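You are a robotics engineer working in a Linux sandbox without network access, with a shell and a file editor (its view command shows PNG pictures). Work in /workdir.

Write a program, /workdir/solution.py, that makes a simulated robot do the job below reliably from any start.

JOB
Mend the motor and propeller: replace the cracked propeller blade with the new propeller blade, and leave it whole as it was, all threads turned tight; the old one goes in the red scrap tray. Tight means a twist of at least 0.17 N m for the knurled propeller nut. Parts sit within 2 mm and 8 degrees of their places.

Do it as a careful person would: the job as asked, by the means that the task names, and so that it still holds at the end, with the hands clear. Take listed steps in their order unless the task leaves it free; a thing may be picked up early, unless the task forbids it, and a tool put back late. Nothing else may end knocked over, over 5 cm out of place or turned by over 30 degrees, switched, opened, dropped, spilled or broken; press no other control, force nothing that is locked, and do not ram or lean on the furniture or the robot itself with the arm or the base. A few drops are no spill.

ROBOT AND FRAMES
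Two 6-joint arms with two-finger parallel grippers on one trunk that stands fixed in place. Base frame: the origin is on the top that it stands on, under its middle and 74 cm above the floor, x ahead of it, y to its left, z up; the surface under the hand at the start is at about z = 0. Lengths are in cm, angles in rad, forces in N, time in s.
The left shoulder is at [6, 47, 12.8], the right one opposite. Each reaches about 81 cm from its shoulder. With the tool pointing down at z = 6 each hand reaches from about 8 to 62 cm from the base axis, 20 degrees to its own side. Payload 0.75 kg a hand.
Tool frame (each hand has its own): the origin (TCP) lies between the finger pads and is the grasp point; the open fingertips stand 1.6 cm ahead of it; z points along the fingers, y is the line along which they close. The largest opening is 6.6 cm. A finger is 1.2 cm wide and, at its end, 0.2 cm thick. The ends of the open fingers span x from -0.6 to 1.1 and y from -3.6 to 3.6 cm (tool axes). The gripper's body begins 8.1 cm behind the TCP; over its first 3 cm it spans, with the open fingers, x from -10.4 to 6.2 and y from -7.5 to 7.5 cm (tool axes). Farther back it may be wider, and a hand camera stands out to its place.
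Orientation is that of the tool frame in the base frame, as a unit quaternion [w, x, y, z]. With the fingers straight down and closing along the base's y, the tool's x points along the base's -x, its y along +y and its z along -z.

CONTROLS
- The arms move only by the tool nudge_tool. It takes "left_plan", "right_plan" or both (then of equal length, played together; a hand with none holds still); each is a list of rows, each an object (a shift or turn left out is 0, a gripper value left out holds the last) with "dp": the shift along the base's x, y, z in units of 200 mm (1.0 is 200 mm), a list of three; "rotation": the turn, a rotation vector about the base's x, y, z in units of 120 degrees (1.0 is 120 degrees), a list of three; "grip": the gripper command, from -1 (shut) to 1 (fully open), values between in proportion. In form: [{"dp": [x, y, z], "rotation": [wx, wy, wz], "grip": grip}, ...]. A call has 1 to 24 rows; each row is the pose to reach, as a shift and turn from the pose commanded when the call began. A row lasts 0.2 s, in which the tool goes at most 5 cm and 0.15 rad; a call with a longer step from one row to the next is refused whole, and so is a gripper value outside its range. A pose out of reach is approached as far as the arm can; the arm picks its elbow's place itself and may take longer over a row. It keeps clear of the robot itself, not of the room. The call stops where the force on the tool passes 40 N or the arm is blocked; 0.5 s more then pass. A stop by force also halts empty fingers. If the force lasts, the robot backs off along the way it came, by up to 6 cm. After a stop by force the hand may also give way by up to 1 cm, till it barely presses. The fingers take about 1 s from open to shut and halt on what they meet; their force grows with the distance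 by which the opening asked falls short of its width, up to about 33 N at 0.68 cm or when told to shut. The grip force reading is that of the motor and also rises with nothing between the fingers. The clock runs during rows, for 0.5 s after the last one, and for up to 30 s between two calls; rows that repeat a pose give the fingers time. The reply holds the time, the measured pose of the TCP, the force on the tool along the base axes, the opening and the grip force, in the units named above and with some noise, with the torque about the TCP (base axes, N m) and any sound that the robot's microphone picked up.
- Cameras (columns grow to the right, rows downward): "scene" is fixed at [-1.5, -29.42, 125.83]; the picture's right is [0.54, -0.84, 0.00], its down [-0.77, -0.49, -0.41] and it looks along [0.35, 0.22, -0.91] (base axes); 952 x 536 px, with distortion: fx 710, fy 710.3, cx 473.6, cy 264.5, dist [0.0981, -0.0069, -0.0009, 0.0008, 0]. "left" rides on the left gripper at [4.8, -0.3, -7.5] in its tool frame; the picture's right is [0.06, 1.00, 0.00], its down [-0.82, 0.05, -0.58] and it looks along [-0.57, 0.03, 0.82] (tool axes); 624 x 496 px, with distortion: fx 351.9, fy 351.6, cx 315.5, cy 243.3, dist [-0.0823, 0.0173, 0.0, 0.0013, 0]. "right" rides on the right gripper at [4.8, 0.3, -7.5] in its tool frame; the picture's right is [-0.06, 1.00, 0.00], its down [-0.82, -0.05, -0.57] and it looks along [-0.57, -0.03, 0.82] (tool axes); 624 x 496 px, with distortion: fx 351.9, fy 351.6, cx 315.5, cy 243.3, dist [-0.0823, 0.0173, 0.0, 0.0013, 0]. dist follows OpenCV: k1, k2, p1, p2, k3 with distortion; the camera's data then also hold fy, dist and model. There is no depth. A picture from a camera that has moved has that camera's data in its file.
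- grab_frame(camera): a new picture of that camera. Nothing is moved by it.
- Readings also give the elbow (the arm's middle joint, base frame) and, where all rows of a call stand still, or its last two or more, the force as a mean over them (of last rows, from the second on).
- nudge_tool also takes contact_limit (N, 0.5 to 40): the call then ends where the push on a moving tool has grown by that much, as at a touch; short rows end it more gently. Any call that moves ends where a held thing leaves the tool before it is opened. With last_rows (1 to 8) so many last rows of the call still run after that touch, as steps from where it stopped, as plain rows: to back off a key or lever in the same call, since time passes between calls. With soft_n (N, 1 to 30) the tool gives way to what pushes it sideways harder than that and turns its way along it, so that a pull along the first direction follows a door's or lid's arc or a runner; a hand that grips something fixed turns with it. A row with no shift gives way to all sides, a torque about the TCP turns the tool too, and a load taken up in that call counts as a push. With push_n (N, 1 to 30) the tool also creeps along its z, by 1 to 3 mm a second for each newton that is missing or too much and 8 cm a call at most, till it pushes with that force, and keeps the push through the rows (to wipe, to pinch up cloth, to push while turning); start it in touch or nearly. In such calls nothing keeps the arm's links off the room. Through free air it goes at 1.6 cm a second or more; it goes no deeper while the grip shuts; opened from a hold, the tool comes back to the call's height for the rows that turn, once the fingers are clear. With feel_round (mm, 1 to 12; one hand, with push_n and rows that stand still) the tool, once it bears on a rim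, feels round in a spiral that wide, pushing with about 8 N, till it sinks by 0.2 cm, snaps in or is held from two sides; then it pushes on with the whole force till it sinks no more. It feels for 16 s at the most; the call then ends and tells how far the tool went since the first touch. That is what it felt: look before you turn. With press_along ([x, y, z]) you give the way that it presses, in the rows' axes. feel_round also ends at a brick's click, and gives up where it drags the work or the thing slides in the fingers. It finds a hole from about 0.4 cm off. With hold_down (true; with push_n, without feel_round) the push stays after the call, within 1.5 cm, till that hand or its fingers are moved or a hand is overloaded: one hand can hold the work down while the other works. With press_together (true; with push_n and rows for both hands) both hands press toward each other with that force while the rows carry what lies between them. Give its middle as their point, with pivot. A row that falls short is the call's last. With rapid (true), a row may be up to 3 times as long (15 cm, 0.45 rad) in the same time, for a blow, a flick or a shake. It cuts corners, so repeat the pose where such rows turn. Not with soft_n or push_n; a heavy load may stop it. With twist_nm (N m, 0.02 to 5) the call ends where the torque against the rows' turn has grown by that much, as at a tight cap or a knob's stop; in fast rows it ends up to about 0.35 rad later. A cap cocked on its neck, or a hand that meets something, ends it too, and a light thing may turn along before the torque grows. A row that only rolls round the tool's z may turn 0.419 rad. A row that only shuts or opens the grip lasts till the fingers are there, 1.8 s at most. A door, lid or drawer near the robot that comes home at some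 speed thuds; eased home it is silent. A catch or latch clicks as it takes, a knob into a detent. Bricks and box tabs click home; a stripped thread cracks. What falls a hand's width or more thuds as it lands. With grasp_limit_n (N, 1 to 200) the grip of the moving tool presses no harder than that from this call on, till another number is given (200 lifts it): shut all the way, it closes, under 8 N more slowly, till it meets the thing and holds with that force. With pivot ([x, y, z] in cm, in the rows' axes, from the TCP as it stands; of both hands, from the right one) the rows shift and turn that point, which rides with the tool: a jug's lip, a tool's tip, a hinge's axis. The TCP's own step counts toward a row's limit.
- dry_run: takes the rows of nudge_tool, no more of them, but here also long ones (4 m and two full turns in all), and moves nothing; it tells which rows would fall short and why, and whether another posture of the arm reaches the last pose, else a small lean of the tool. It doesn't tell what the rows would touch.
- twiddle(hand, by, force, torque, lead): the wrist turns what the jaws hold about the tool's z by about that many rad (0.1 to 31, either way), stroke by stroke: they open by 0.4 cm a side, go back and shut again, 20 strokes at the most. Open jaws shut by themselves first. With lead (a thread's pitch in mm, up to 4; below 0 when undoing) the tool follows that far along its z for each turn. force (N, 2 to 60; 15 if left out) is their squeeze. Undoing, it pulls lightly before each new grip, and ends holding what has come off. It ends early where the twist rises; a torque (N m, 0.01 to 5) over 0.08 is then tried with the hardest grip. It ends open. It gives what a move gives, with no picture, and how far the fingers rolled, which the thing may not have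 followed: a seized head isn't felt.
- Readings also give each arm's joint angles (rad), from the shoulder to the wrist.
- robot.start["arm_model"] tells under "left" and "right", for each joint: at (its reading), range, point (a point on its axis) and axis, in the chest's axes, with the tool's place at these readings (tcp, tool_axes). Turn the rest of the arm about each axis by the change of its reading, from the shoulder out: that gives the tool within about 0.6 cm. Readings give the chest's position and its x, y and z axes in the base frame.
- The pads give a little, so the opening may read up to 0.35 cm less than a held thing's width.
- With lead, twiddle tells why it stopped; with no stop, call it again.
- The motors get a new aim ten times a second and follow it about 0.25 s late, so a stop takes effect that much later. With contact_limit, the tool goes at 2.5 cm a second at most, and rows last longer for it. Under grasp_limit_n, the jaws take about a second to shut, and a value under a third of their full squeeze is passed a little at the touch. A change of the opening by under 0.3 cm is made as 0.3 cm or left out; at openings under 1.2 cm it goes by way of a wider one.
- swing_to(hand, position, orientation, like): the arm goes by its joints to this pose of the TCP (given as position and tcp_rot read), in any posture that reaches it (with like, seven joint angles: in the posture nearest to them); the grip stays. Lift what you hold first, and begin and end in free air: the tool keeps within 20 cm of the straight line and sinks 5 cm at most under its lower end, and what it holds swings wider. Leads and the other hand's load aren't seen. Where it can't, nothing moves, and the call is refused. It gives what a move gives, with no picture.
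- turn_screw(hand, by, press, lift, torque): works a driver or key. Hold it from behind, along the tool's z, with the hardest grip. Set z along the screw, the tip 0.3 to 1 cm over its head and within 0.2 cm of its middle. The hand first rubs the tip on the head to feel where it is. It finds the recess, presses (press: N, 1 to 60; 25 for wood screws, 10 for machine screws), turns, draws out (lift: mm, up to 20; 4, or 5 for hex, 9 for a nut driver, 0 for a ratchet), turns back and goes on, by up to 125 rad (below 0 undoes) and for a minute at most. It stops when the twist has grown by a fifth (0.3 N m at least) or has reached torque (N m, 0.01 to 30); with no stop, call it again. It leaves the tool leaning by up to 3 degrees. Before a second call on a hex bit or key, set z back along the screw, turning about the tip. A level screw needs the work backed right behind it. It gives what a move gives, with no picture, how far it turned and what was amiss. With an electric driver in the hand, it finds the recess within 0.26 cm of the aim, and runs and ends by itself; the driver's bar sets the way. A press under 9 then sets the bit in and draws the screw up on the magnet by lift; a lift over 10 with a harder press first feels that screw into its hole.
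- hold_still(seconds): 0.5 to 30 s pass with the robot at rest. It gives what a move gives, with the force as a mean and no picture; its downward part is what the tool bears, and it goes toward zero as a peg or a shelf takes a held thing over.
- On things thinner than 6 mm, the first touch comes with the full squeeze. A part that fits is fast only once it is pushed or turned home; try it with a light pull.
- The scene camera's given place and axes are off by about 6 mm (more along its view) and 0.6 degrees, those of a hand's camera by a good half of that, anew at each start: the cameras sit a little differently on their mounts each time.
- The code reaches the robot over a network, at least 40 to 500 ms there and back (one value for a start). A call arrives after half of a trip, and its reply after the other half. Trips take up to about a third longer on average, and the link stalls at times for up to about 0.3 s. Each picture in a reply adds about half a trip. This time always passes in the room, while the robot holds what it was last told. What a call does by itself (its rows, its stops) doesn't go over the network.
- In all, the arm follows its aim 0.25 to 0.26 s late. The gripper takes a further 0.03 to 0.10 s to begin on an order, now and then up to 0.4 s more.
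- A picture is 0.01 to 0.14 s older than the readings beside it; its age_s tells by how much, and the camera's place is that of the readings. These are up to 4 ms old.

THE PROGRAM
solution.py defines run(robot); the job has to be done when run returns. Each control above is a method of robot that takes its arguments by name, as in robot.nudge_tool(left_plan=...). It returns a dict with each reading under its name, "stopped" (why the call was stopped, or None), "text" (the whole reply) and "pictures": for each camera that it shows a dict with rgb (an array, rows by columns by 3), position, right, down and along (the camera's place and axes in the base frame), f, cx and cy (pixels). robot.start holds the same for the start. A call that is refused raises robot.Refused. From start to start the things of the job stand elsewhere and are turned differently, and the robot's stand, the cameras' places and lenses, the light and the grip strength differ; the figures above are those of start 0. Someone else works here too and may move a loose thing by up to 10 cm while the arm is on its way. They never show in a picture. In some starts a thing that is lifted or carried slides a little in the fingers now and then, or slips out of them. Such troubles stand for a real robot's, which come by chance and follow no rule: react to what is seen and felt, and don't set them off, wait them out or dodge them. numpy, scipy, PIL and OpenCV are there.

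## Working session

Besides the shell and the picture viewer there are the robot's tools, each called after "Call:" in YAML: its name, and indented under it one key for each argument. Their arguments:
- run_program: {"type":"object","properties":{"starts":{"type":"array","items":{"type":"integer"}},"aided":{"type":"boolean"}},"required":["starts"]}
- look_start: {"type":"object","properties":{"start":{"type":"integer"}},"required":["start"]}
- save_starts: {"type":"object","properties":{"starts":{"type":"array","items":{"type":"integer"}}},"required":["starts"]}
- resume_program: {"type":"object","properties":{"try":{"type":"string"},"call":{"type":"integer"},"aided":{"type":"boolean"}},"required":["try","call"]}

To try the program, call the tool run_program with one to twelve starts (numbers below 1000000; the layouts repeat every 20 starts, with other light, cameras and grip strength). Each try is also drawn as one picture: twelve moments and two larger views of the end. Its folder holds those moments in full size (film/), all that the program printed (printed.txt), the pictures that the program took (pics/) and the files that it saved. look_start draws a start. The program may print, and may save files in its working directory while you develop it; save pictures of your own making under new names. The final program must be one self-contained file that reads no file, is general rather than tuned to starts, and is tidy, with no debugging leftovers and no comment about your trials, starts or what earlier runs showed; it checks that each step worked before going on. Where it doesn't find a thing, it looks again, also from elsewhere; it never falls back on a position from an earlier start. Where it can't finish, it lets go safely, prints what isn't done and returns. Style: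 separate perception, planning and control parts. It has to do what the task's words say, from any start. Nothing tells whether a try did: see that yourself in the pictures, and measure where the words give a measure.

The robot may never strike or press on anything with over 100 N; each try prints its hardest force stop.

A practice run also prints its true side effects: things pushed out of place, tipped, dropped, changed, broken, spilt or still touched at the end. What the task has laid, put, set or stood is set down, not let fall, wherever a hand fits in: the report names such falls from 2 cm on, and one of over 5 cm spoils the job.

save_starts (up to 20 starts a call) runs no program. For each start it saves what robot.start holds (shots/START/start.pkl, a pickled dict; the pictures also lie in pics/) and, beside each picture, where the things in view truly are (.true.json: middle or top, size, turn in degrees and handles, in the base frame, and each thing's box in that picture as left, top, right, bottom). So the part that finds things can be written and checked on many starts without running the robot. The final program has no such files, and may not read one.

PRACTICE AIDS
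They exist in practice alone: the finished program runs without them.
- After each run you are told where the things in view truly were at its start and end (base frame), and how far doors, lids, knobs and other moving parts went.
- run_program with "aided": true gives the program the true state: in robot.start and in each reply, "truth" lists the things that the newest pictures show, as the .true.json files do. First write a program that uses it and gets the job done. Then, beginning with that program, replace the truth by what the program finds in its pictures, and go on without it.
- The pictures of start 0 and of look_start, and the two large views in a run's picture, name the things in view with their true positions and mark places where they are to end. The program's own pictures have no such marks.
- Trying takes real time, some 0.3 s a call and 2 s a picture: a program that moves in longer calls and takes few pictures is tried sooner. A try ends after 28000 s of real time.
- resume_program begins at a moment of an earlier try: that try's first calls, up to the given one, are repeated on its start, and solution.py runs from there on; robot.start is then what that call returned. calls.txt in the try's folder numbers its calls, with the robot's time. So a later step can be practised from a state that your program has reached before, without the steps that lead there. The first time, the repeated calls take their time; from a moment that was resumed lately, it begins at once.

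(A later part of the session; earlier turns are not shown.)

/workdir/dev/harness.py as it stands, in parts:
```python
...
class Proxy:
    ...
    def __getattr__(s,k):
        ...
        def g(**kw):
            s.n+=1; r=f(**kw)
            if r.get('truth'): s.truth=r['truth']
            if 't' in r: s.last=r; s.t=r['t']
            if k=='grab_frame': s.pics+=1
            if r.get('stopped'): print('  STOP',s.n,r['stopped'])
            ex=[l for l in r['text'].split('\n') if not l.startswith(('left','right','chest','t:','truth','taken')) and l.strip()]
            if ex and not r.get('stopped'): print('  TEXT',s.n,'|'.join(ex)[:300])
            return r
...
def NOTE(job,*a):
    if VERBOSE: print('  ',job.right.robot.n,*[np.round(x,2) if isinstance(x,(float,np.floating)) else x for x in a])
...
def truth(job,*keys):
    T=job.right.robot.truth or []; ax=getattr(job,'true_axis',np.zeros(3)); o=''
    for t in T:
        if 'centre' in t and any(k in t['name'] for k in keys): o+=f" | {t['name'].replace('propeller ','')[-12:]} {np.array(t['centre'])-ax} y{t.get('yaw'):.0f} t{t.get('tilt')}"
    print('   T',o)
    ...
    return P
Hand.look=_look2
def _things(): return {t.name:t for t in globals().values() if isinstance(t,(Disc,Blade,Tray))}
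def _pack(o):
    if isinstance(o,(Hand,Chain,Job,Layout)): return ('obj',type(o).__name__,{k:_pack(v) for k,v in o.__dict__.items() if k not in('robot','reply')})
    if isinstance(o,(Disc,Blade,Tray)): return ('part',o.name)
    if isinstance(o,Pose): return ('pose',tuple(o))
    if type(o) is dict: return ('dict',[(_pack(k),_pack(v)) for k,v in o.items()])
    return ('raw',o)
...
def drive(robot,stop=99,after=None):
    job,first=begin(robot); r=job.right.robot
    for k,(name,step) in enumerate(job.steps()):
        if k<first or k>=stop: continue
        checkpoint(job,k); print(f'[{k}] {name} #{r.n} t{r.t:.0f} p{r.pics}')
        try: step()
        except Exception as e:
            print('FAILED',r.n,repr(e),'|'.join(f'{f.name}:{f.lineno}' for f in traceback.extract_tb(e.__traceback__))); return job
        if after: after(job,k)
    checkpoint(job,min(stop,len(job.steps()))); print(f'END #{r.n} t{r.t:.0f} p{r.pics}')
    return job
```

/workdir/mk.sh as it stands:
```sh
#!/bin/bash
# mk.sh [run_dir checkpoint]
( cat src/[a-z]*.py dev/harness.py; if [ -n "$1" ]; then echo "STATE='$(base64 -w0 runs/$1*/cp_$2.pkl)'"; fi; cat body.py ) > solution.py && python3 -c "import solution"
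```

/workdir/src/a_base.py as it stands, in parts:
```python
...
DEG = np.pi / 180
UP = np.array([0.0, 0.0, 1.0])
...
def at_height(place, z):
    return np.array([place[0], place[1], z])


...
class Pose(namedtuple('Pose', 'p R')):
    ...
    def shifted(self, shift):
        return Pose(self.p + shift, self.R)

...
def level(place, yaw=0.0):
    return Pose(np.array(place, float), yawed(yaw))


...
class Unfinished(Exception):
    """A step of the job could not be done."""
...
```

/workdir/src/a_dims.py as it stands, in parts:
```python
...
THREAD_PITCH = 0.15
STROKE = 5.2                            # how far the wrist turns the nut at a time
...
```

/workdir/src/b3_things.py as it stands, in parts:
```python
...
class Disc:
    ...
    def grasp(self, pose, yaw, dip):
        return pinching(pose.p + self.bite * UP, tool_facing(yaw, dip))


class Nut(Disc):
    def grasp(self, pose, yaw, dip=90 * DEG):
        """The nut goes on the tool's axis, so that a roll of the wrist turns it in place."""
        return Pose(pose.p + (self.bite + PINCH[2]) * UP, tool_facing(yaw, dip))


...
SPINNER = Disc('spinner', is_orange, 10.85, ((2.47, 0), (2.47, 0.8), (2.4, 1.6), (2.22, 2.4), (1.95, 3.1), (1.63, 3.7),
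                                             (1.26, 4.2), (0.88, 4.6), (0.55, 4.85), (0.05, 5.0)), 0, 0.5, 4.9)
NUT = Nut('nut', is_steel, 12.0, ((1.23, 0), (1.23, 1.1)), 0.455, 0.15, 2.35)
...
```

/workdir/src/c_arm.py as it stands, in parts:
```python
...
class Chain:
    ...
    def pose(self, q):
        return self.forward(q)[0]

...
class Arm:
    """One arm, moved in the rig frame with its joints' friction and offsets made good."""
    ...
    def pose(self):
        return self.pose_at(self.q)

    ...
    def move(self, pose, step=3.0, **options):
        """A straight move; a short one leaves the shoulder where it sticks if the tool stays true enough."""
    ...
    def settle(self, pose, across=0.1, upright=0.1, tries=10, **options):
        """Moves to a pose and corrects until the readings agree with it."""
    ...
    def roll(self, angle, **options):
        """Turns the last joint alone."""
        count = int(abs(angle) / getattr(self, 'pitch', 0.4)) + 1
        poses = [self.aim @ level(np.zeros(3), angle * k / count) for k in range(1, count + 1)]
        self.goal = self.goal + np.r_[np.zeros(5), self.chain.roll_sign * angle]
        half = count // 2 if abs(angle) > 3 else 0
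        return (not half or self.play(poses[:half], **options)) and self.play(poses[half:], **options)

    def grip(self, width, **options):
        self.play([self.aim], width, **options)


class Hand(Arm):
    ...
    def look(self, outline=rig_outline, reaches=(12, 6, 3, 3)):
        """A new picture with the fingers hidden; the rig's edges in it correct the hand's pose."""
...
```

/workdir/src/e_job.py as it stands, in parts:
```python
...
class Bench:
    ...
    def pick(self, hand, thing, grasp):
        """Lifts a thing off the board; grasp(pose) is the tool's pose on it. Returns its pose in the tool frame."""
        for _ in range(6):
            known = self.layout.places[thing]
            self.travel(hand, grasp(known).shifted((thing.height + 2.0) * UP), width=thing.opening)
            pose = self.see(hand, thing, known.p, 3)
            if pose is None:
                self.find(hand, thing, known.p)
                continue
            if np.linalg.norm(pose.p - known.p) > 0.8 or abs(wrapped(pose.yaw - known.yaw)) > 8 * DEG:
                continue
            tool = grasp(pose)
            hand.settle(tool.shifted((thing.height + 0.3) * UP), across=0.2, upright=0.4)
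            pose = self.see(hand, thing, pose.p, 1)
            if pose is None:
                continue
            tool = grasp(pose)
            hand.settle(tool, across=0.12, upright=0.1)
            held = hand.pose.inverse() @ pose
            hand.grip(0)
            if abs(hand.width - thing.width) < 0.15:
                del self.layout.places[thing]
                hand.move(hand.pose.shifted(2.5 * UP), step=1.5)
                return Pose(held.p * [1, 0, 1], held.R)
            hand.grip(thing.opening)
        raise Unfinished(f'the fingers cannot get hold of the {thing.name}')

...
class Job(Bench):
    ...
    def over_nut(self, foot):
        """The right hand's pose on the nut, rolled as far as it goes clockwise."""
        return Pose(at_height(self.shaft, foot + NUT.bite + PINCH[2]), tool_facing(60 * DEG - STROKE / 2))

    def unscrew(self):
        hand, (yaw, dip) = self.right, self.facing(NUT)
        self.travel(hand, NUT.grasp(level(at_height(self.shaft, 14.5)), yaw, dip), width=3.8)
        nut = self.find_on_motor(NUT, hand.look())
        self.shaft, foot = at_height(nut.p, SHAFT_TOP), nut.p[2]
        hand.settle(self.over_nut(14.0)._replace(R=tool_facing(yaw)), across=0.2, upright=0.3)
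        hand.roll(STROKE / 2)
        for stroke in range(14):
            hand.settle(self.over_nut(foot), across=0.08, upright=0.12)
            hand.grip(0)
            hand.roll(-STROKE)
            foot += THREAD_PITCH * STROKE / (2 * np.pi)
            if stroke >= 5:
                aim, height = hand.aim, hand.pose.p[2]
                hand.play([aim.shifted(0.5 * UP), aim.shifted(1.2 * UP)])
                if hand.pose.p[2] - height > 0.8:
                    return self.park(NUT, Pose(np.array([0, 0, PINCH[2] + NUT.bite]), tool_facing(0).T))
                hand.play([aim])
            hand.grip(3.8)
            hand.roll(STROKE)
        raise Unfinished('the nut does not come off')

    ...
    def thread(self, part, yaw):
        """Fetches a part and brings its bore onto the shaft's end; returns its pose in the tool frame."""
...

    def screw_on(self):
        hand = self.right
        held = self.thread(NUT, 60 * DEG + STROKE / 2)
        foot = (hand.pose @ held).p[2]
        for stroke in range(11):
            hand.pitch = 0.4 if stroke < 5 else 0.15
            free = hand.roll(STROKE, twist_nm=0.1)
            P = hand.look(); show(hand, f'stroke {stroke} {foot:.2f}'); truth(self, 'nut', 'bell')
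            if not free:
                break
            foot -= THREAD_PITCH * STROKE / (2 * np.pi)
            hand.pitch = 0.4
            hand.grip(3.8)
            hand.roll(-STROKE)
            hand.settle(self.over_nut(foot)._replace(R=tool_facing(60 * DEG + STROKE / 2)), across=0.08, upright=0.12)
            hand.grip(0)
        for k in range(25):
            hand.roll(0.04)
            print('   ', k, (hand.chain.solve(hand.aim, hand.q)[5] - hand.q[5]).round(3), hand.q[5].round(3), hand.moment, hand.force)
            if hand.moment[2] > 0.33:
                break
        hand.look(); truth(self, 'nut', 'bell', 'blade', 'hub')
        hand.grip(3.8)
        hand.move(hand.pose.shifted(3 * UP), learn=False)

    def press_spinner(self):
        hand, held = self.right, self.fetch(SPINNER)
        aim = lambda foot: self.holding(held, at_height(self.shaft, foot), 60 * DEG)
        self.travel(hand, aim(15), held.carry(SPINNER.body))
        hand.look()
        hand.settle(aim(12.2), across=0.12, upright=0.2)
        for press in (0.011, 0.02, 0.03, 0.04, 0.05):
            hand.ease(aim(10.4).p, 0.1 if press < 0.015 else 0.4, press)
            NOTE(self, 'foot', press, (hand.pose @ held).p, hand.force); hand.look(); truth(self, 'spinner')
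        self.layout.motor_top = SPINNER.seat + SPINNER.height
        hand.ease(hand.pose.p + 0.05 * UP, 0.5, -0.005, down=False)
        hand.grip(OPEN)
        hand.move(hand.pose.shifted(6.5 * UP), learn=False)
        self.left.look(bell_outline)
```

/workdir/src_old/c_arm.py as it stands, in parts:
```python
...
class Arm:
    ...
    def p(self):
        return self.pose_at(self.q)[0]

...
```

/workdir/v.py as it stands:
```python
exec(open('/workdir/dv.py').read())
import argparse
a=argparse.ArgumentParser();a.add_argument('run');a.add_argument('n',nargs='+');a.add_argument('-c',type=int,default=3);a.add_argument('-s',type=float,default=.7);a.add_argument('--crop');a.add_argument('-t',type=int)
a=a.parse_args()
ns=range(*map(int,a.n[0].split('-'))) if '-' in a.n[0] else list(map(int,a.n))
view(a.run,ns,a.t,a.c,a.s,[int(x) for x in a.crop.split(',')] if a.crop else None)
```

View /workdir/tmp/m.png

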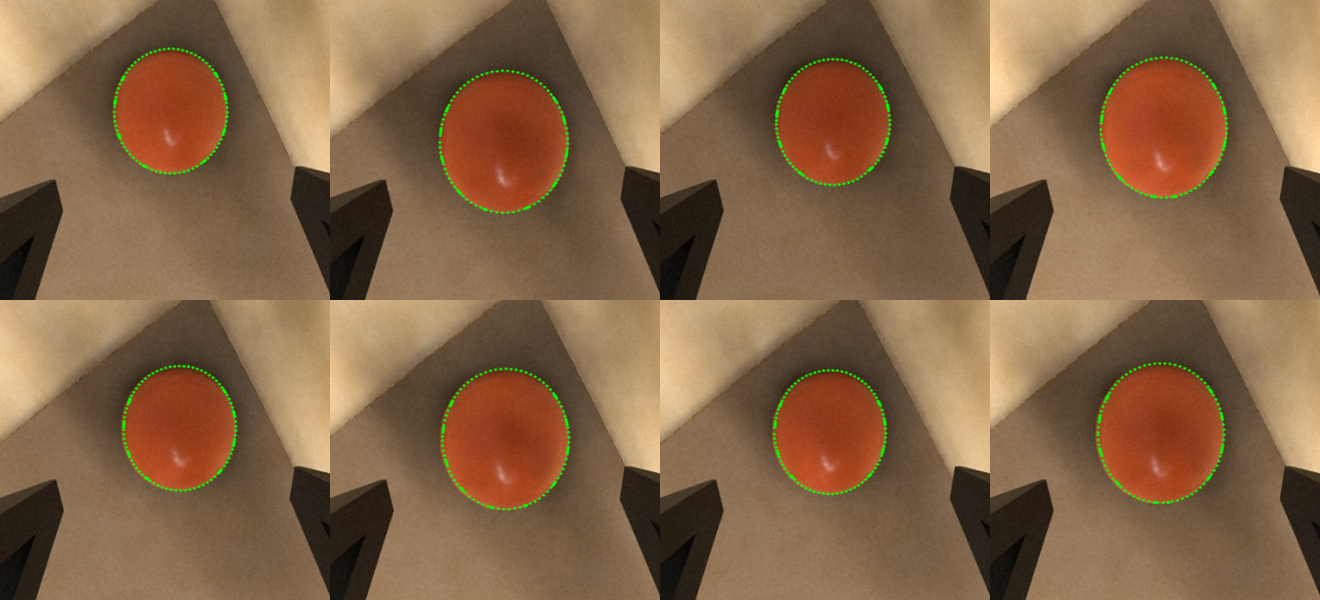

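```bash
cd /workdir && python3 - <<'E'
s=open('src/e_job.py').read()
a=s.index('    def screw_on'); b=s.index('    def press_spinner')
s=s[:a]+'''    def screw_on(self):
        hand, start = self.right, 60 * DEG + STROKE / 2
        held = self.thread(NUT, start)
        foot, turned = (hand.pose @ held).p[2], 0
        for _ in range(14):
            first = hand.q[5]
            tight = not hand.roll(STROKE, twist_nm=0.1) and self.tighten(first + STROKE)
            stroke = hand.q[5] - first
            turned += stroke
            NOTE(self, 'stroke', turned, hand.pose.p, hand.moment[2])
            if tight:
                break
            hand.grip(3.8)
            hand.roll(-stroke)
            nut = level(at_height(self.shaft, max(foot + 0.1 - THREAD_PITCH * turned / (2 * np.pi), NUT.seat)))
            hand.settle(NUT.grasp(nut, start), across=0.12, upright=0.18)
            hand.grip(0)
        else:
            raise Unfinished('the nut does not get tight')
        hand.look(); truth(self, 'nut', 'bell')
        hand.grip(3.8)
        hand.move(hand.pose.shifted(3 * UP), learn=False)

    def tighten(self, end):
        """Turns the held nut on in small steps, up to this angle of the wrist; returns whether it is tight."""
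        hand = self.right
        for _ in range(12):
            if hand.q[5] > end:
                break
            hand.roll(0.1)
            NOTE(self, 'twist', hand.q[5], hand.moment[2])
            if hand.moment[2] > 0.31:
                return True
        return False

'''+s[b:]
s=s.replace("hand.settle(self.over_nut(foot), across=0.08, upright=0.12)","hand.settle(self.over_nut(foot), across=0.12, upright=0.18)")
s=s.replace("if abs(hand.width - thing.width) < 0.15:","if abs(hand.width - thing.width) < (0.15 if thing is not SPINNER else 0.6):")
open('src/e_job.py','w').write(s)
s=open('src/c_arm.py').read()
s=s.replace("getattr(self, 'pitch', 0.4)","0.4")
open('src/c_arm.py','w').write(s)
s=open('dev/harness.py').read()
s=s.replace("Hand.look=_look2\n","""Hand.look=_look2
_grip=Arm.grip
def _grip2(h,w,**k):
    _grip(h,w,**k)
    if w==0: print(f' g{h.width}',end='')
Arm.grip=_grip2
""")
s=s.replace("            if k=='grab_frame': s.pics+=1\n","""            if k=='grab_frame': s.pics+=1
            else:
                with open('calls.pkl','ab') as fl: pickle.dump((s.n,k,{a:b for a,b in kw.items() if not a.endswith('plan')},{a:b for a,b in r.items() if a not in('text','pictures','truth')}),fl)
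""")
s=s.replace("print(f'[{k}] {name}","print(f'\\n[{k}] {name}")
open('dev/harness.py','w').write(s)
E
./mk.sh
```

```text
(no output)
```

Call:
run_program:
  starts: [1,5,2,3]
  aided: true

```text
start 1: the program ran to its end; ended at 279 s after 159 calls; force stops 0; side effects: spinner plate is still touched; picture: runs/038_start1/film.png
truly, at the start (base frame, cm): black cross mount middle [33.0, -6.5, 4.8], turned -90.0 degrees; red motor bell middle [33.0, -6.5, 8.8], turned -90.0 degrees; silver drive collar middle [33.0, -6.5, 8.2], turned -90.0 degrees; grey propeller hub middle [33.0, -6.5, 9.2], turned -180.0 degrees; propeller blade middle [41.5, 11.4, 1.5], turned -90.0 degrees; propeller blade middle [36.1, -11.8, 9.3], turned -60.0 degrees; propeller blade middle [36.1, -1.2, 9.3], turned 60.0 degrees; white spinner back plate middle [33.0, -6.5, 10.9], turned -90.0 degrees; orange spinner middle [33.0, -6.5, 13.3], turned -90.0 degrees; cracked propeller blade middle [26.9, -6.5, 9.3], turned 180.0 degrees; red scrap tray top [35.6, -18.9, 1.6], turned -173.0 degrees; red scrap tray middle [35.6, -18.9, 2.3], turned 7.0 degrees; motor stand middle [33.0, -6.5, 3.0], turned -90.0 degrees; motor building board middle [37.0, -6.5, 0.6], turned -90.0 degrees; blue club t-shirt middle [30.1, -53.2, 5.3], its own corners (two of the hem, then the upper outer ends) [[42.1, -51.1, 5.5], [41.7, -57.6, 5.0], [33.0, -60.2, 5.1], [33.5, -46.0, 5.3]], the middle of its top edge [42.6, -53.2, 4.9], 27% lying open; motor leaflet middle [67.8, -8.3, 13.3], turned -90.0 degrees
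truly, at the end (base frame, cm): black cross mount middle [33.1, -6.4, 4.8], turned -90.0 degrees; copper wound stator middle [33.1, -6.4, 5.6], turned -97.0 degrees; red motor bell middle [33.1, -6.4, 8.8], turned -97.0 degrees; silver drive collar middle [33.1, -6.4, 8.2], turned -119.0 degrees; grey propeller hub middle [33.0, -6.4, 9.2], turned 135.0 degrees; propeller blade middle [41.6, 11.4, 1.5], turned -91.0 degrees; propeller blade middle [31.3, -12.3, 9.3], turned -107.0 degrees; propeller blade middle [38.9, -4.6, 9.3], turned 17.0 degrees; blue hub plate middle [33.1, -6.4, 10.2], turned -136.0 degrees; white spinner back plate middle [33.0, -6.4, 11.0], turned -136.0 degrees; brass washer middle [31.3, -32.2, 1.5], turned -131.0 degrees; knurled propeller nut middle [22.6, -23.2, 1.8], turned -20.0 degrees; orange spinner middle [23.9, -30.6, 3.7], turned -91.0 degrees; cracked propeller blade middle [28.8, -2.0, 9.2], turned 134.0 degrees; red scrap tray top [35.6, -18.9, 1.6], turned -173.0 degrees; motor stand middle [33.0, -6.5, 3.0], turned -90.0 degrees

[0] find the motor #0 t0 p0

[1] find the cracked blade and the tray #6 t4 p4

[2] hold the bell #10 t14 p6
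 g4.08
[3] take off the spinner #24 t42 p10
 g4.92  TEXT 30 heard: pop

[4] take off the nut #44 t74 p12
 g2.38 g2.38 g2.36 g2.34 g2.32 g2.32 g2.34 g2.36
[5] let go of the bell #120 t212 p14

[6] take off the washer #127 t229 p14
 g1.68
[7] take off the back plate #153 t269 p16
 g4.72FAILED 159 Unfinished('the fingers cannot get hold of the back plate') drive:1475|<lambda>:1116|take_off:1211

start 5: the program ran to its end; ended at 985 s after 622 calls; force stops 0; side effects: none; picture: runs/038_start5/film.png
truly, at the start (base frame, cm): black cross mount middle [33.0, -1.5, 4.8], turned -90.0 degrees; red motor bell middle [33.0, -1.5, 8.8], turned -90.0 degrees; silver drive collar middle [33.0, -1.5, 8.2], turned -90.0 degrees; grey propeller hub middle [33.0, -1.5, 9.2], turned -180.0 degrees; propeller blade middle [41.5, 16.4, 1.5], turned -90.0 degrees; propeller blade middle [36.1, -6.8, 9.3], turned -60.0 degrees; propeller blade middle [36.1, 3.8, 9.3], turned 60.0 degrees; blue hub plate middle [33.0, -1.5, 10.1], turned -90.0 degrees; white spinner back plate middle [33.0, -1.5, 10.9], turned -90.0 degrees; orange spinner middle [33.0, -1.5, 13.3], turned -90.0 degrees; cracked propeller blade middle [26.9, -1.5, 9.3], turned 180.0 degrees; red scrap tray top [45.8, -6.3, 1.6], turned -91.0 degrees; motor stand middle [33.0, -1.5, 3.0], turned -90.0 degrees; motor building board middle [37.0, -1.5, 0.6], turned -90.0 degrees; red scrap tray middle [45.8, -6.3, 2.3], turned 89.0 degrees; motor leaflet middle [66.2, -0.1, 13.3], turned -90.0 degrees
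truly, at the end (base frame, cm): black cross mount middle [33.0, -1.7, 4.8], turned -90.0 degrees; copper wound stator middle [33.0, -1.7, 5.6], turned -94.0 degrees; red motor bell middle [32.9, -1.7, 8.8], turned -90.0 degrees; silver drive collar middle [33.0, -1.7, 8.2], turned -89.0 degrees; grey propeller hub middle [45.1, -11.0, 2.2], turned 84.0 degrees; propeller blade middle [28.4, 0.6, 3.2], turned -145.0 degrees; propeller blade middle [39.4, -13.5, 2.8], turned -142.0 degrees; propeller blade middle [49.5, -16.1, 1.5], turned -11.0 degrees; blue hub plate middle [33.0, -1.7, 9.0], turned -89.0 degrees; white spinner back plate middle [32.9, -1.7, 9.8], turned -103.0 degrees; knurled propeller nut middle [32.9, -1.7, 12.5], turned 132.0 degrees; orange spinner middle [32.9, -1.7, 13.3], turned -91.0 degrees; cracked propeller blade middle [45.7, -4.9, 2.1], turned 85.0 degrees; red scrap tray top [45.8, -6.5, 1.6], turned -91.0 degrees; motor stand middle [33.0, -1.6, 3.0], turned -90.0 degrees; blue club t-shirt middle [30.1, -48.2, 5.3], its own corners (two of the hem, then the upper outer ends) [[42.1, -46.1, 5.5], [41.7, -52.6, 5.0], [33.0, -55.2, 5.1], [33.5, -41.0, 5.3]], the middle of its top edge [42.6, -48.2, 4.9], 27% lying open
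0.,  1.,  0.],
       [ 0., -0.,  1.]]))

[14] put on the washer #369 t599 p43
 g1.6   389 held [0.23 0.   1.79] [ 0.18 -0.    1.75] [0.3 0.9 0.1] [0.87 0.11] shaft True [-0.06 -0.08 13.  ]
   402 foot [-0.02 -0.07 -0.63] [1.  1.4 2. ]
   408 seat [-0.12 -0.21 10.5 ] [-3.1 -8.4 -1.1]
   411 on Pose(p=array([ 0.06, -0.15, 11.17]), R=array([[ 1.,  0.,  0.],
       [ 0.,  1., -0.],
       [-0.,  0.,  1.]]))

[15] hold the bell #411 t657 p47
 g4.1
[16] screw on the nut #425 t685 p51
 g2.32   450 held [-0.08 -0.    1.69] [-0.03  0.    1.69] [149.1  -0.2  -0.7] [0.58 0.38] shaft True [-0.18 -0.13 13.  ]
   483 foot [-0.12  0.02 -0.17] [-2.4 -0.4  3. ]
   485 stroke 5.18 [-0.36 -0.09 14.43] 0.06
 g2.32   494 stroke 10.37 [-0.24 -0.06 14.41] 0.0
 g2.32   505 stroke 15.56 [-0.19 -0.12 14.19] 0.0
 g2.36   511 stroke 20.74 [-0.17 -0.13 14.07] 0.08
 g2.36   522 stroke 25.93 [-0.15 -0.17 14.18] 0.02
 g2.39   531 stroke 31.11 [-0.15 -0.12 13.94] 0.01
 g2.39   539 stroke 36.3 [-0.2  -0.11 13.84] -0.01
 g2.39  STOP 547 stopped in row 5 (right hand): the torque grew by the amount asked; the commanded pose is now the measured one
   548 twist -1.49 0.18
   549 twist -1.39 0.13
   550 twist -1.29 0.23
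   551 twist -1.19 0.25
   552 twist -1.1 0.26
   553 twist -1.0 0.42
   553 stroke 37.95 [-0.19 -0.18 13.61] 0.42
   T  | d motor bell [ 0.  -0.2  9.1] y-90 t0 | knurled nut [ 0.  -0.2 12.8] y132 t0

[17] put on the spinner #556 t888 p56
 g4.67   597 foot 0.01 [-0.18 -0.22 10.91] [-1.3 -5.7  3.2]
   T  | r back plate [-0.1 -0.2  9.8] y-103 t0 | ange spinner [-0.2 -0.3 13.4] y-91 t0
   601 foot 0.02 [-0.18 -0.17 10.89] [ 7.3 10.5 20.4]
   T  | r back plate [-0.1 -0.2  9.7] y-103 t0 | ange spinner [-0.2 -0.3 13.4] y-91 t0
  TEXT 603 heard: snap
   605 foot 0.03 [-0.12 -0.15 10.84] [ 1.4 -2.3 14.6]
   T  | r back plate [-0.1 -0.2  9.8] y-103 t1 | ange spinner [-0.1 -0.3 13.3] y-91 t1
   608 foot 0.04 [-0.15 -0.18 10.81] [ 9.6 11.5 27.6]
   T  | r back plate [-0.2 -0.3  9.7] y-103 t1 | ange spinner [-0.2 -0.3 13.3] y-91 t1
   610 foot 0.05 [-0.16 -0.16 10.8 ] [ 5.2  3.5 23.5]
   T  | r back plate [-0.2 -0.3  9.7] y-103 t1 | ange spinner [-0.2 -0.3 13.3] y-91 t1
   T  | grey hub [12.1 -9.5  2.2] y84 t0 | blade [-4.6  2.1  3.2] y-145 t9 | blade [  6.4 -12.    2.8] y-142 t22 | blade [ 16.5 -14.6   1.5] y-11 t5 | ue hub plate [ 0.  -0.3  9. ] y-89 t1 | racked blade [12.7 -3.4  2.1] y85 t4

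[18] let go of the bell #615 t967 p65

[19] take the hands away #621 t981 p65
END #622 t985 p65

start 2: the program ran to its end; ended at 631 s after 447 calls; force stops 0; side effects: motor board is still touched; picture: runs/038_start2/film.png
truly, at the start (base frame, cm): black cross mount middle [33.0, -1.5, 4.8], turned -90.0 degrees; red motor bell middle [33.0, -1.5, 8.8], turned -90.0 degrees; silver drive collar middle [33.0, -1.5, 8.2], turned -90.0 degrees; grey propeller hub middle [33.0, -1.5, 9.2], turned 180.0 degrees; propeller blade middle [41.5, 16.4, 1.5], turned -90.0 degrees; propeller blade middle [36.1, -6.8, 9.3], turned -60.0 degrees; propeller blade middle [36.1, 3.8, 9.3], turned 60.0 degrees; blue hub plate middle [33.0, -1.5, 10.1], turned -90.0 degrees; white spinner back plate middle [33.0, -1.5, 10.9], turned -90.0 degrees; orange spinner middle [33.0, -1.5, 13.3], turned -90.0 degrees; cracked propeller blade middle [26.9, -1.5, 9.3], turned -180.0 degrees; red scrap tray top [45.5, -20.5, 1.6], turned 90.0 degrees; motor stand middle [33.0, -1.5, 3.0], turned -90.0 degrees; red scrap tray middle [45.5, -20.5, 2.3], turned -90.0 degrees; motor building board middle [37.0, -1.5, 0.6], turned -90.0 degrees; blue club t-shirt middle [30.0, -48.2, 5.3], its own corners (two of the hem, then the upper outer ends) [[42.1, -46.1, 5.5], [41.7, -52.6, 5.0], [33.0, -55.3, 5.1], [33.5, -41.0, 5.3]], the middle of its top edge [42.6, -48.2, 4.9], 27% lying open
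truly, at the end (base frame, cm): black cross mount middle [33.1, -1.5, 4.8], turned -90.0 degrees; red motor bell middle [33.2, -1.6, 8.8], turned -91.0 degrees; grey propeller hub middle [45.1, -31.3, 1.2], turned 91.0 degrees; propeller blade middle [27.8, 0.7, 3.1], turned -166.0 degrees; propeller blade middle [39.9, -34.6, 0.7], turned -148.0 degrees; propeller blade middle [50.4, -34.4, 0.8], turned -30.0 degrees; blue hub plate middle [33.1, -1.5, 9.0], turned -89.0 degrees; white spinner back plate middle [32.3, -20.2, 1.7], turned -89.0 degrees; brass washer middle [31.4, -27.1, 1.5], turned -88.0 degrees; knurled propeller nut middle [25.8, -20.0, 1.8], turned -19.0 degrees; orange spinner middle [24.0, -25.6, 3.7], turned -92.0 degrees; cracked propeller blade middle [44.2, -25.2, 3.0], turned 99.0 degrees; red scrap tray top [45.5, -20.7, 1.6], turned 90.0 degrees; red scrap tray middle [45.5, -20.7, 2.3], turned -90.0 degrees; motor stand middle [33.1, -1.5, 3.0], turned -90.0 degrees; motor building board middle [37.1, -1.5, 0.6], turned -90.0 degrees

[0] find the motor #0 t0 p0

[1] find the cracked blade and the tray #6 t3 p4

[2] hold the bell #10 t12 p6
 g4.08
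[3] take off the spinner #23 t33 p10
 g4.91  TEXT 37 heard: pop

[4] take off the nut #50 t72 p12
 g2.38 g2.38 g2.35 g2.35 g2.32 g2.32 g2.35 g2.35
[5] let go of the bell #122 t196 p14

[6] take off the washer #128 t209 p14
 g1.67
[7] take off the back plate #148 t239 p16
 g4.89
[8] take off the hub plate #169 t270 p18
 g4.29
[9] scrap the cracked blade #190 t299 p20
 g1.27   207 lift [-0.01  0.04  9.86] [-177.5    0.6    2.1]
   210 lift [ 0.05  0.01 10.14] [-177.6   -0.1    6.6]
   213 lift [ 0.05  0.08 10.51] [-178.2    1.     5.3]
   215 lift [ 0.06  0.02 10.89] [-177.2   -0.2    5.2]
   T  | grey hub [ 12.1 -26.5   4. ] y105 t12 | blade [ 8.6 17.8  1.5] y-91 t5 | blade [  7.6 -30.5   3. ] y-139 t16 | blade [ 18.1 -27.8   3.6] y-11 t14 | ue hub plate [ -9.2 -11.3   1.6] y-89 t0 | racked blade [ 10.7 -20.6   5.2] y104 t8

[10] bring the new blade within reach #231 t349 p27
 g1.03
[11] fit the new blade #258 t395 p31
 g1.05 g0.0   T  | blade [-5.3  2.2  3.1] y-166 t20 | blade [  6.9 -33.1   0.7] y-148 t17 | blade [ 17.4 -32.8   0.8] y-30 t16 | ue hub plate [ -9.2 -11.3   1.6] y-89 t0 | racked blade [ 11.1 -24.    3. ] y98 t22

[12] put on the hub plate #301 t458 p35
 g4.16   314 held [0.28 0.   1.78] [ 0.27 -0.    1.74] [-0.4  0.3  0.4] [0.93 0.89] shaft True [ 0.01 -0.08 13.  ]
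   331 foot [-0.02 -0.01 -0.63] [ 0.1 -0.2  1.3]
   343 seat [-0.08 -0.2   9.13] [-3.1 -5.3  0.2]
   346 on Pose(p=array([ 0.05, -0.16,  9.77]), R=array([[ 1.,  0.,  0.],
       [ 0.,  1., -0.],
       [-0.,  0.,  1.]]))

[13] put on the back plate #346 t512 p39
 g4.7 g4.72 g4.72 g4.72 g4.72 g4.72FAILED 447 Unfinished('the fingers cannot get hold of the back plate') drive:1475|<lambda>:1122|put_on:1347|thread:1320|fetch:1316|pick:1085

start 3: the program ran to its end; ended at 178 s after 108 calls; force stops 0; side effects: motor bell is still touched; prop nut is still touched; picture: runs/038_start3/film.png
truly, at the start (base frame, cm): black cross mount middle [33.0, -6.5, 4.8], turned -90.0 degrees; red motor bell middle [33.0, -6.5, 8.8], turned -90.0 degrees; silver drive collar middle [33.0, -6.5, 8.2], turned -90.0 degrees; grey propeller hub middle [33.0, -6.5, 9.2], turned -180.0 degrees; propeller blade middle [41.5, 11.4, 1.5], turned -90.0 degrees; propeller blade middle [36.1, -11.8, 9.3], turned -60.0 degrees; propeller blade middle [36.1, -1.2, 9.3], turned 60.0 degrees; blue hub plate middle [33.0, -6.5, 10.1], turned -90.0 degrees; white spinner back plate middle [33.0, -6.5, 10.9], turned -90.0 degrees; orange spinner middle [33.0, -6.5, 13.3], turned -90.0 degrees; cracked propeller blade middle [26.9, -6.5, 9.3], turned -180.0 degrees; red scrap tray top [45.5, -25.5, 1.6], turned 90.0 degrees; motor stand middle [33.0, -6.5, 3.0], turned -90.0 degrees; motor building board middle [37.0, -6.5, 0.6], turned -90.0 degrees; red scrap tray middle [45.5, -25.5, 2.3], turned -90.0 degrees; motor leaflet middle [67.0, -8.1, 13.3], turned -90.0 degrees
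truly, at the end (base frame, cm): black cross mount middle [33.1, -6.6, 4.8], turned -90.0 degrees; copper wound stator middle [33.2, -6.6, 5.7], turned -92.0 degrees; red motor bell middle [33.4, -6.8, 8.8], turned -92.0 degrees; silver drive collar middle [33.4, -6.8, 8.2], turned -92.0 degrees; grey propeller hub middle [33.5, -6.9, 9.3], turned 178.0 degrees; propeller blade middle [41.6, 11.3, 1.5], turned -91.0 degrees; propeller blade middle [36.3, -12.3, 8.7], turned -62.0 degrees; propeller blade middle [36.8, -1.7, 9.3], turned 57.0 degrees; blue hub plate middle [33.6, -6.9, 10.2], turned -92.0 degrees; white spinner back plate middle [33.6, -7.0, 11.0], turned -92.0 degrees; brass washer middle [33.7, -7.0, 11.8], turned -92.0 degrees; knurled propeller nut middle [33.8, -7.1, 13.3], turned 81.0 degrees; orange spinner middle [23.9, -30.5, 3.7], turned -90.0 degrees; cracked propeller blade middle [27.4, -6.7, 9.7], turned 178.0 degrees; red scrap tray top [45.6, -25.5, 1.6], turned 90.0 degrees; motor stand middle [33.1, -6.6, 3.0], turned -90.0 degrees

[0] find the motor #0 t0 p0

[1] find the cracked blade and the tray #6 t3 p4

[2] hold the bell #10 t13 p6
 g4.09
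[3] take off the spinner #22 t33 p10
 g4.91  TEXT 30 heard: pop

[4] take off the nut #43 t64 p12
 g2.38 g2.38 g2.38 g2.34 g2.33 g2.32 g2.33 g2.33 g2.33  STOP 108 stopped in row 5 (right hand): the held thing left the tool; the commanded pose is now the measured one
FAILED 108 Slipped() drive:1475|unscrew:1234|roll:962|play:881|anchor_after_stop:889
```

```bash
cd /workdir && for r in 023 024 025; do echo == $r; cut -c1-150 runs/${r}_start0/printed.txt | head -24; done; grep -A6 "\[9\]" runs/038_start5/printed.txt | cut -c1-150; python3 v.py 038 190-222 -t 2 -c 4 -s 1.0 --crop 150,0,490,330
```

```text
== 023
True
 #290 t312 r p [-3.44 -0.31 10.53] tilt [9.8 0.1] F [ 0.7 -0.6 -0.9] M [ 0.12 -0.02 -0.01] w 2.77 0.0
   T grey propeller hub [ 0.  -0.2  9.2] -180.0 0 [8.6, 9.8]
   T blue hub plate [ -1.9 -15.8   1.6] -150.0 0 [1.2, 1.9]
   T racked propeller blade [-6.1 -0.4  9.1] -177.0 4 [8.3, 9.9]
grip #291 t314 r p [-3.5  -0.26 10.53] tilt [9.9 0.1] F [-0.1  1.4  0.7] M [ 0.05 -0.09 -0.01] w 1.35 8.6
   T grey propeller hub [-0.1 -0.2  9.2] -179.0 1 [8.6, 9.9]
   T blue hub plate [ -1.9 -15.8   1.6] -150.0 0 [1.2, 1.9]
   T racked propeller blade [-6.2 -0.5  9.1] -177.0 4 [8.4, 9.9]
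up #293 t315 r p [-3.53 -0.38 10.44] tilt [ 6.2 -0.2] F [-4.4 -7.2 -0.4] M [ 0.09 -0.09 -0.04] w 1.33 7.9
   T grey propeller hub [-0.2 -0.2  9.2] -176.0 3 [8.5, 9.9]
   T blue hub plate [ -1.9 -15.8   1.6] -150.0 0 [1.2, 1.9]
   T racked propeller blade [-6.3 -0.7  9.1] -176.0 4 [8.3, 9.8]
up #295 t316 r p [-3.45 -0.46 10.62] tilt [ 5.5 -0. ] F [-2.1 -2.7 -2.1] M [ 0.1  -0.12  0.  ] w 1.33 8.0
   T grey propeller hub [-0.1 -0.2  9.2] -174.0 1 [8.6, 9.9]
   T blue hub plate [ -1.9 -15.8   1.6] -150.0 0 [1.2, 1.9]
   T racked propeller blade [-6.2 -0.8  9.3] -176.0 3 [8.6, 10.0]
up #297 t318 r p [-3.39 -0.38 11.5 ] tilt [ 5.7 -0.3] F [ 2.3  1.4 -0.3] M [-0.12  0.09  0.  ] w 1.26 8.1
   T grey propeller hub [-0.1 -0.3  9.6] -174.0 9 [8.6, 10.7]
   T blue hub plate [ -1.9 -15.8   1.6] -150.0 0 [1.2, 1.9]
   T racked propeller blade [-6.2 -0.8 10.3] -175.0 10 [9.5, 11.1]
up #299 t320 r p [-3.37 -0.37 12.48] tilt [ 5.5 -0.6] F [-2.6 -4.3 -5.3] M [ 0.14 -0.05 -0.01] w 1.19 8.8
   T grey propeller hub [-0.2 -0.5 10.1] -180.0 12 [8.9, 11.2]
   T blue hub plate [ -1.9 -15.8   1.6] -150.0 0 [1.2, 1.9]
== 024
  before z14.82 w2.77 hub [ 0.  -0.1  9.2] 0 blade [-6.1 -0.3  9.1] -177 4 [8.3, 9.9]
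TRY 2.85 9.15 90
  grip z10.78 w1.11 hub [0.  0.  9.4] 6 blade [-6.1 -0.1  8.8] -178 11 [7.5, 10.1]
  up z10.91 w1.09 hub [-0.2 -0.1  9.4] 6 blade [-6.3 -0.3  9. ] -178 11 [7.7, 10.2]
  up z11.33 w1.09 hub [ 0.  -0.3  9.9] 6 blade [-6.1 -0.4  9.4] -178 12 [8.1, 10.7]
  up z11.84 w1.09 hub [-0.1 -0.1 10.3] 7 blade [-6.2 -0.2  9.9] -179 11 [8.6, 11.2]
  before z13.19 w2.79 hub [0.1 0.  9.2] 0 blade [-6.  -0.1  9.1] 180 4 [8.3, 9.9]
TRY 2.85 9.05 100
  grip z10.52 w1.23 hub [ 0.1 -0.1  9.2] 0 blade [-6.   0.1  9.1] 178 4 [8.4, 9.9]
  up z10.52 w1.23 hub [ 0.  -0.2  9.2] 2 blade [-6.2 -0.1  9.2] 179 4 [8.4, 9.9]
  up z11.03 w1.23 hub [-0.1 -0.3  9.7] 2 blade [-6.2 -0.2  9.7] 179 4 [9.0, 10.4]
  up z12.02 w1.23 hub [-0.1 -0.2 10.6] 1 blade [-6.2 -0.1 10.7] 178 3 [10.0, 11.4]
  before z13.39 w2.83 hub [ 0.1 -0.1  9.2] 0 blade [-6.   0.   9.1] 178 5 [8.2, 9.9]
TRY 2.9 9.25 82
  grip z10.87 w1.12 hub [ 0.1 -0.2  9.2] 0 blade [-6.   0.2  9.2] 176 5 [8.4, 9.9]
  up z11.08 w1.11 hub [ 0.1 -0.3  9.4] 2 blade [-6.1  0.1  9.4] 176 5 [8.6, 10.2]
  up z11.53 w1.09 hub [ 0.1 -0.3  9.8] 4 blade [-6.   0.2  9.8] 175 6 [9.0, 10.6]
  up z12.21 w1.09 hub [ 0.1 -0.4 10.4] 5 blade [-6.   0.1 10.5] 175 7 [9.7, 11.3]
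  before z13.22 w2.79 hub [ 0.1 -0.1  9.2] 0 blade [-6.   0.3  9.1] 175 5 [8.3, 9.9]
TRY 2.85 8.8 100
  grip z10.18 w1.15 hub [ 0.  -0.1  9.5] 8 blade [-6.1  0.3  9.1] 176 13 [7.9, 10.3]
  up z10.21 w1.15 hub [-0.1 -0.2  9.5] 9 blade [-6.2  0.3  9.1] 176 13 [7.9, 10.3]
  up z10.82 w1.15 hub [-0.1 -0.3 10.1] 11 blade [-6.2  0.2  9.7] 176 14 [8.5, 11.0]
  up z11.40 w1.15 hub [ 0.  -0.2 10.7] 11 blade [-6.1  0.3 10.3] 176 14 [9.1, 11.5]
== 025
  before z14.82 w2.77 hub [ 0.  -0.1  9.2] 0 [8.6, 9.8] blade [-6.1 -0.3  9.1] -177 4 [8.3, 9.9]
TRY 2.85 9.05 100 4
  grip z10.53 w1.24 hub [ 0.  -0.1  9.2] 0 [8.6, 9.8] blade [-6.1 -0.2  9.1] -179 4 [8.4, 9.9]
  up z10.61 w1.24 hub [-0.1 -0.1  9.2] 0 [8.6, 9.8] blade [-6.2 -0.3  9.4] -178 1 [9.0, 9.8]
  up z11.08 w1.24 hub [-0.1 -0.1  9.2] 0 [8.6, 9.8] blade [-6.2 -0.3  9.9] -178 2 [9.5, 10.3]
  up z11.51 w1.24 hub [-0.1 -0.1  9.2] 0 [8.6, 9.8] blade [-6.1 -0.3 10.3] -178 2 [9.9, 10.7]
  up z12.09 w1.23 hub [-0.1 -0.1  9.2] 0 [8.6, 9.8] blade [-6.1 -0.2 10.9] -178 2 [10.5, 11.3]
FREE
CP lifted 306
[9] scrap the cracked blade #181 t313 p20
 g1.14   199 lift [-0.16  0.13  9.94] [178.4   2.4   6.2]
   201 lift [-0.12  0.1  10.17] [-180.    -0.5    9.4]
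   205 lift [-0.13 -0.02 10.56] [-174.5    1.    -0.9]
   208 lift [-0.09 -0.04 10.04] [-176.5    0.9    0.8]
   T  | grey hub [ 12.2 -10.1   3.5] y85 t16 | blade [ 8.6 17.8  1.5] y-91 t5 | blade [  6.5 -12.5   4. ] y-157 t14 | blade [ 17.3 -13.4   4.3] y-33 t
```

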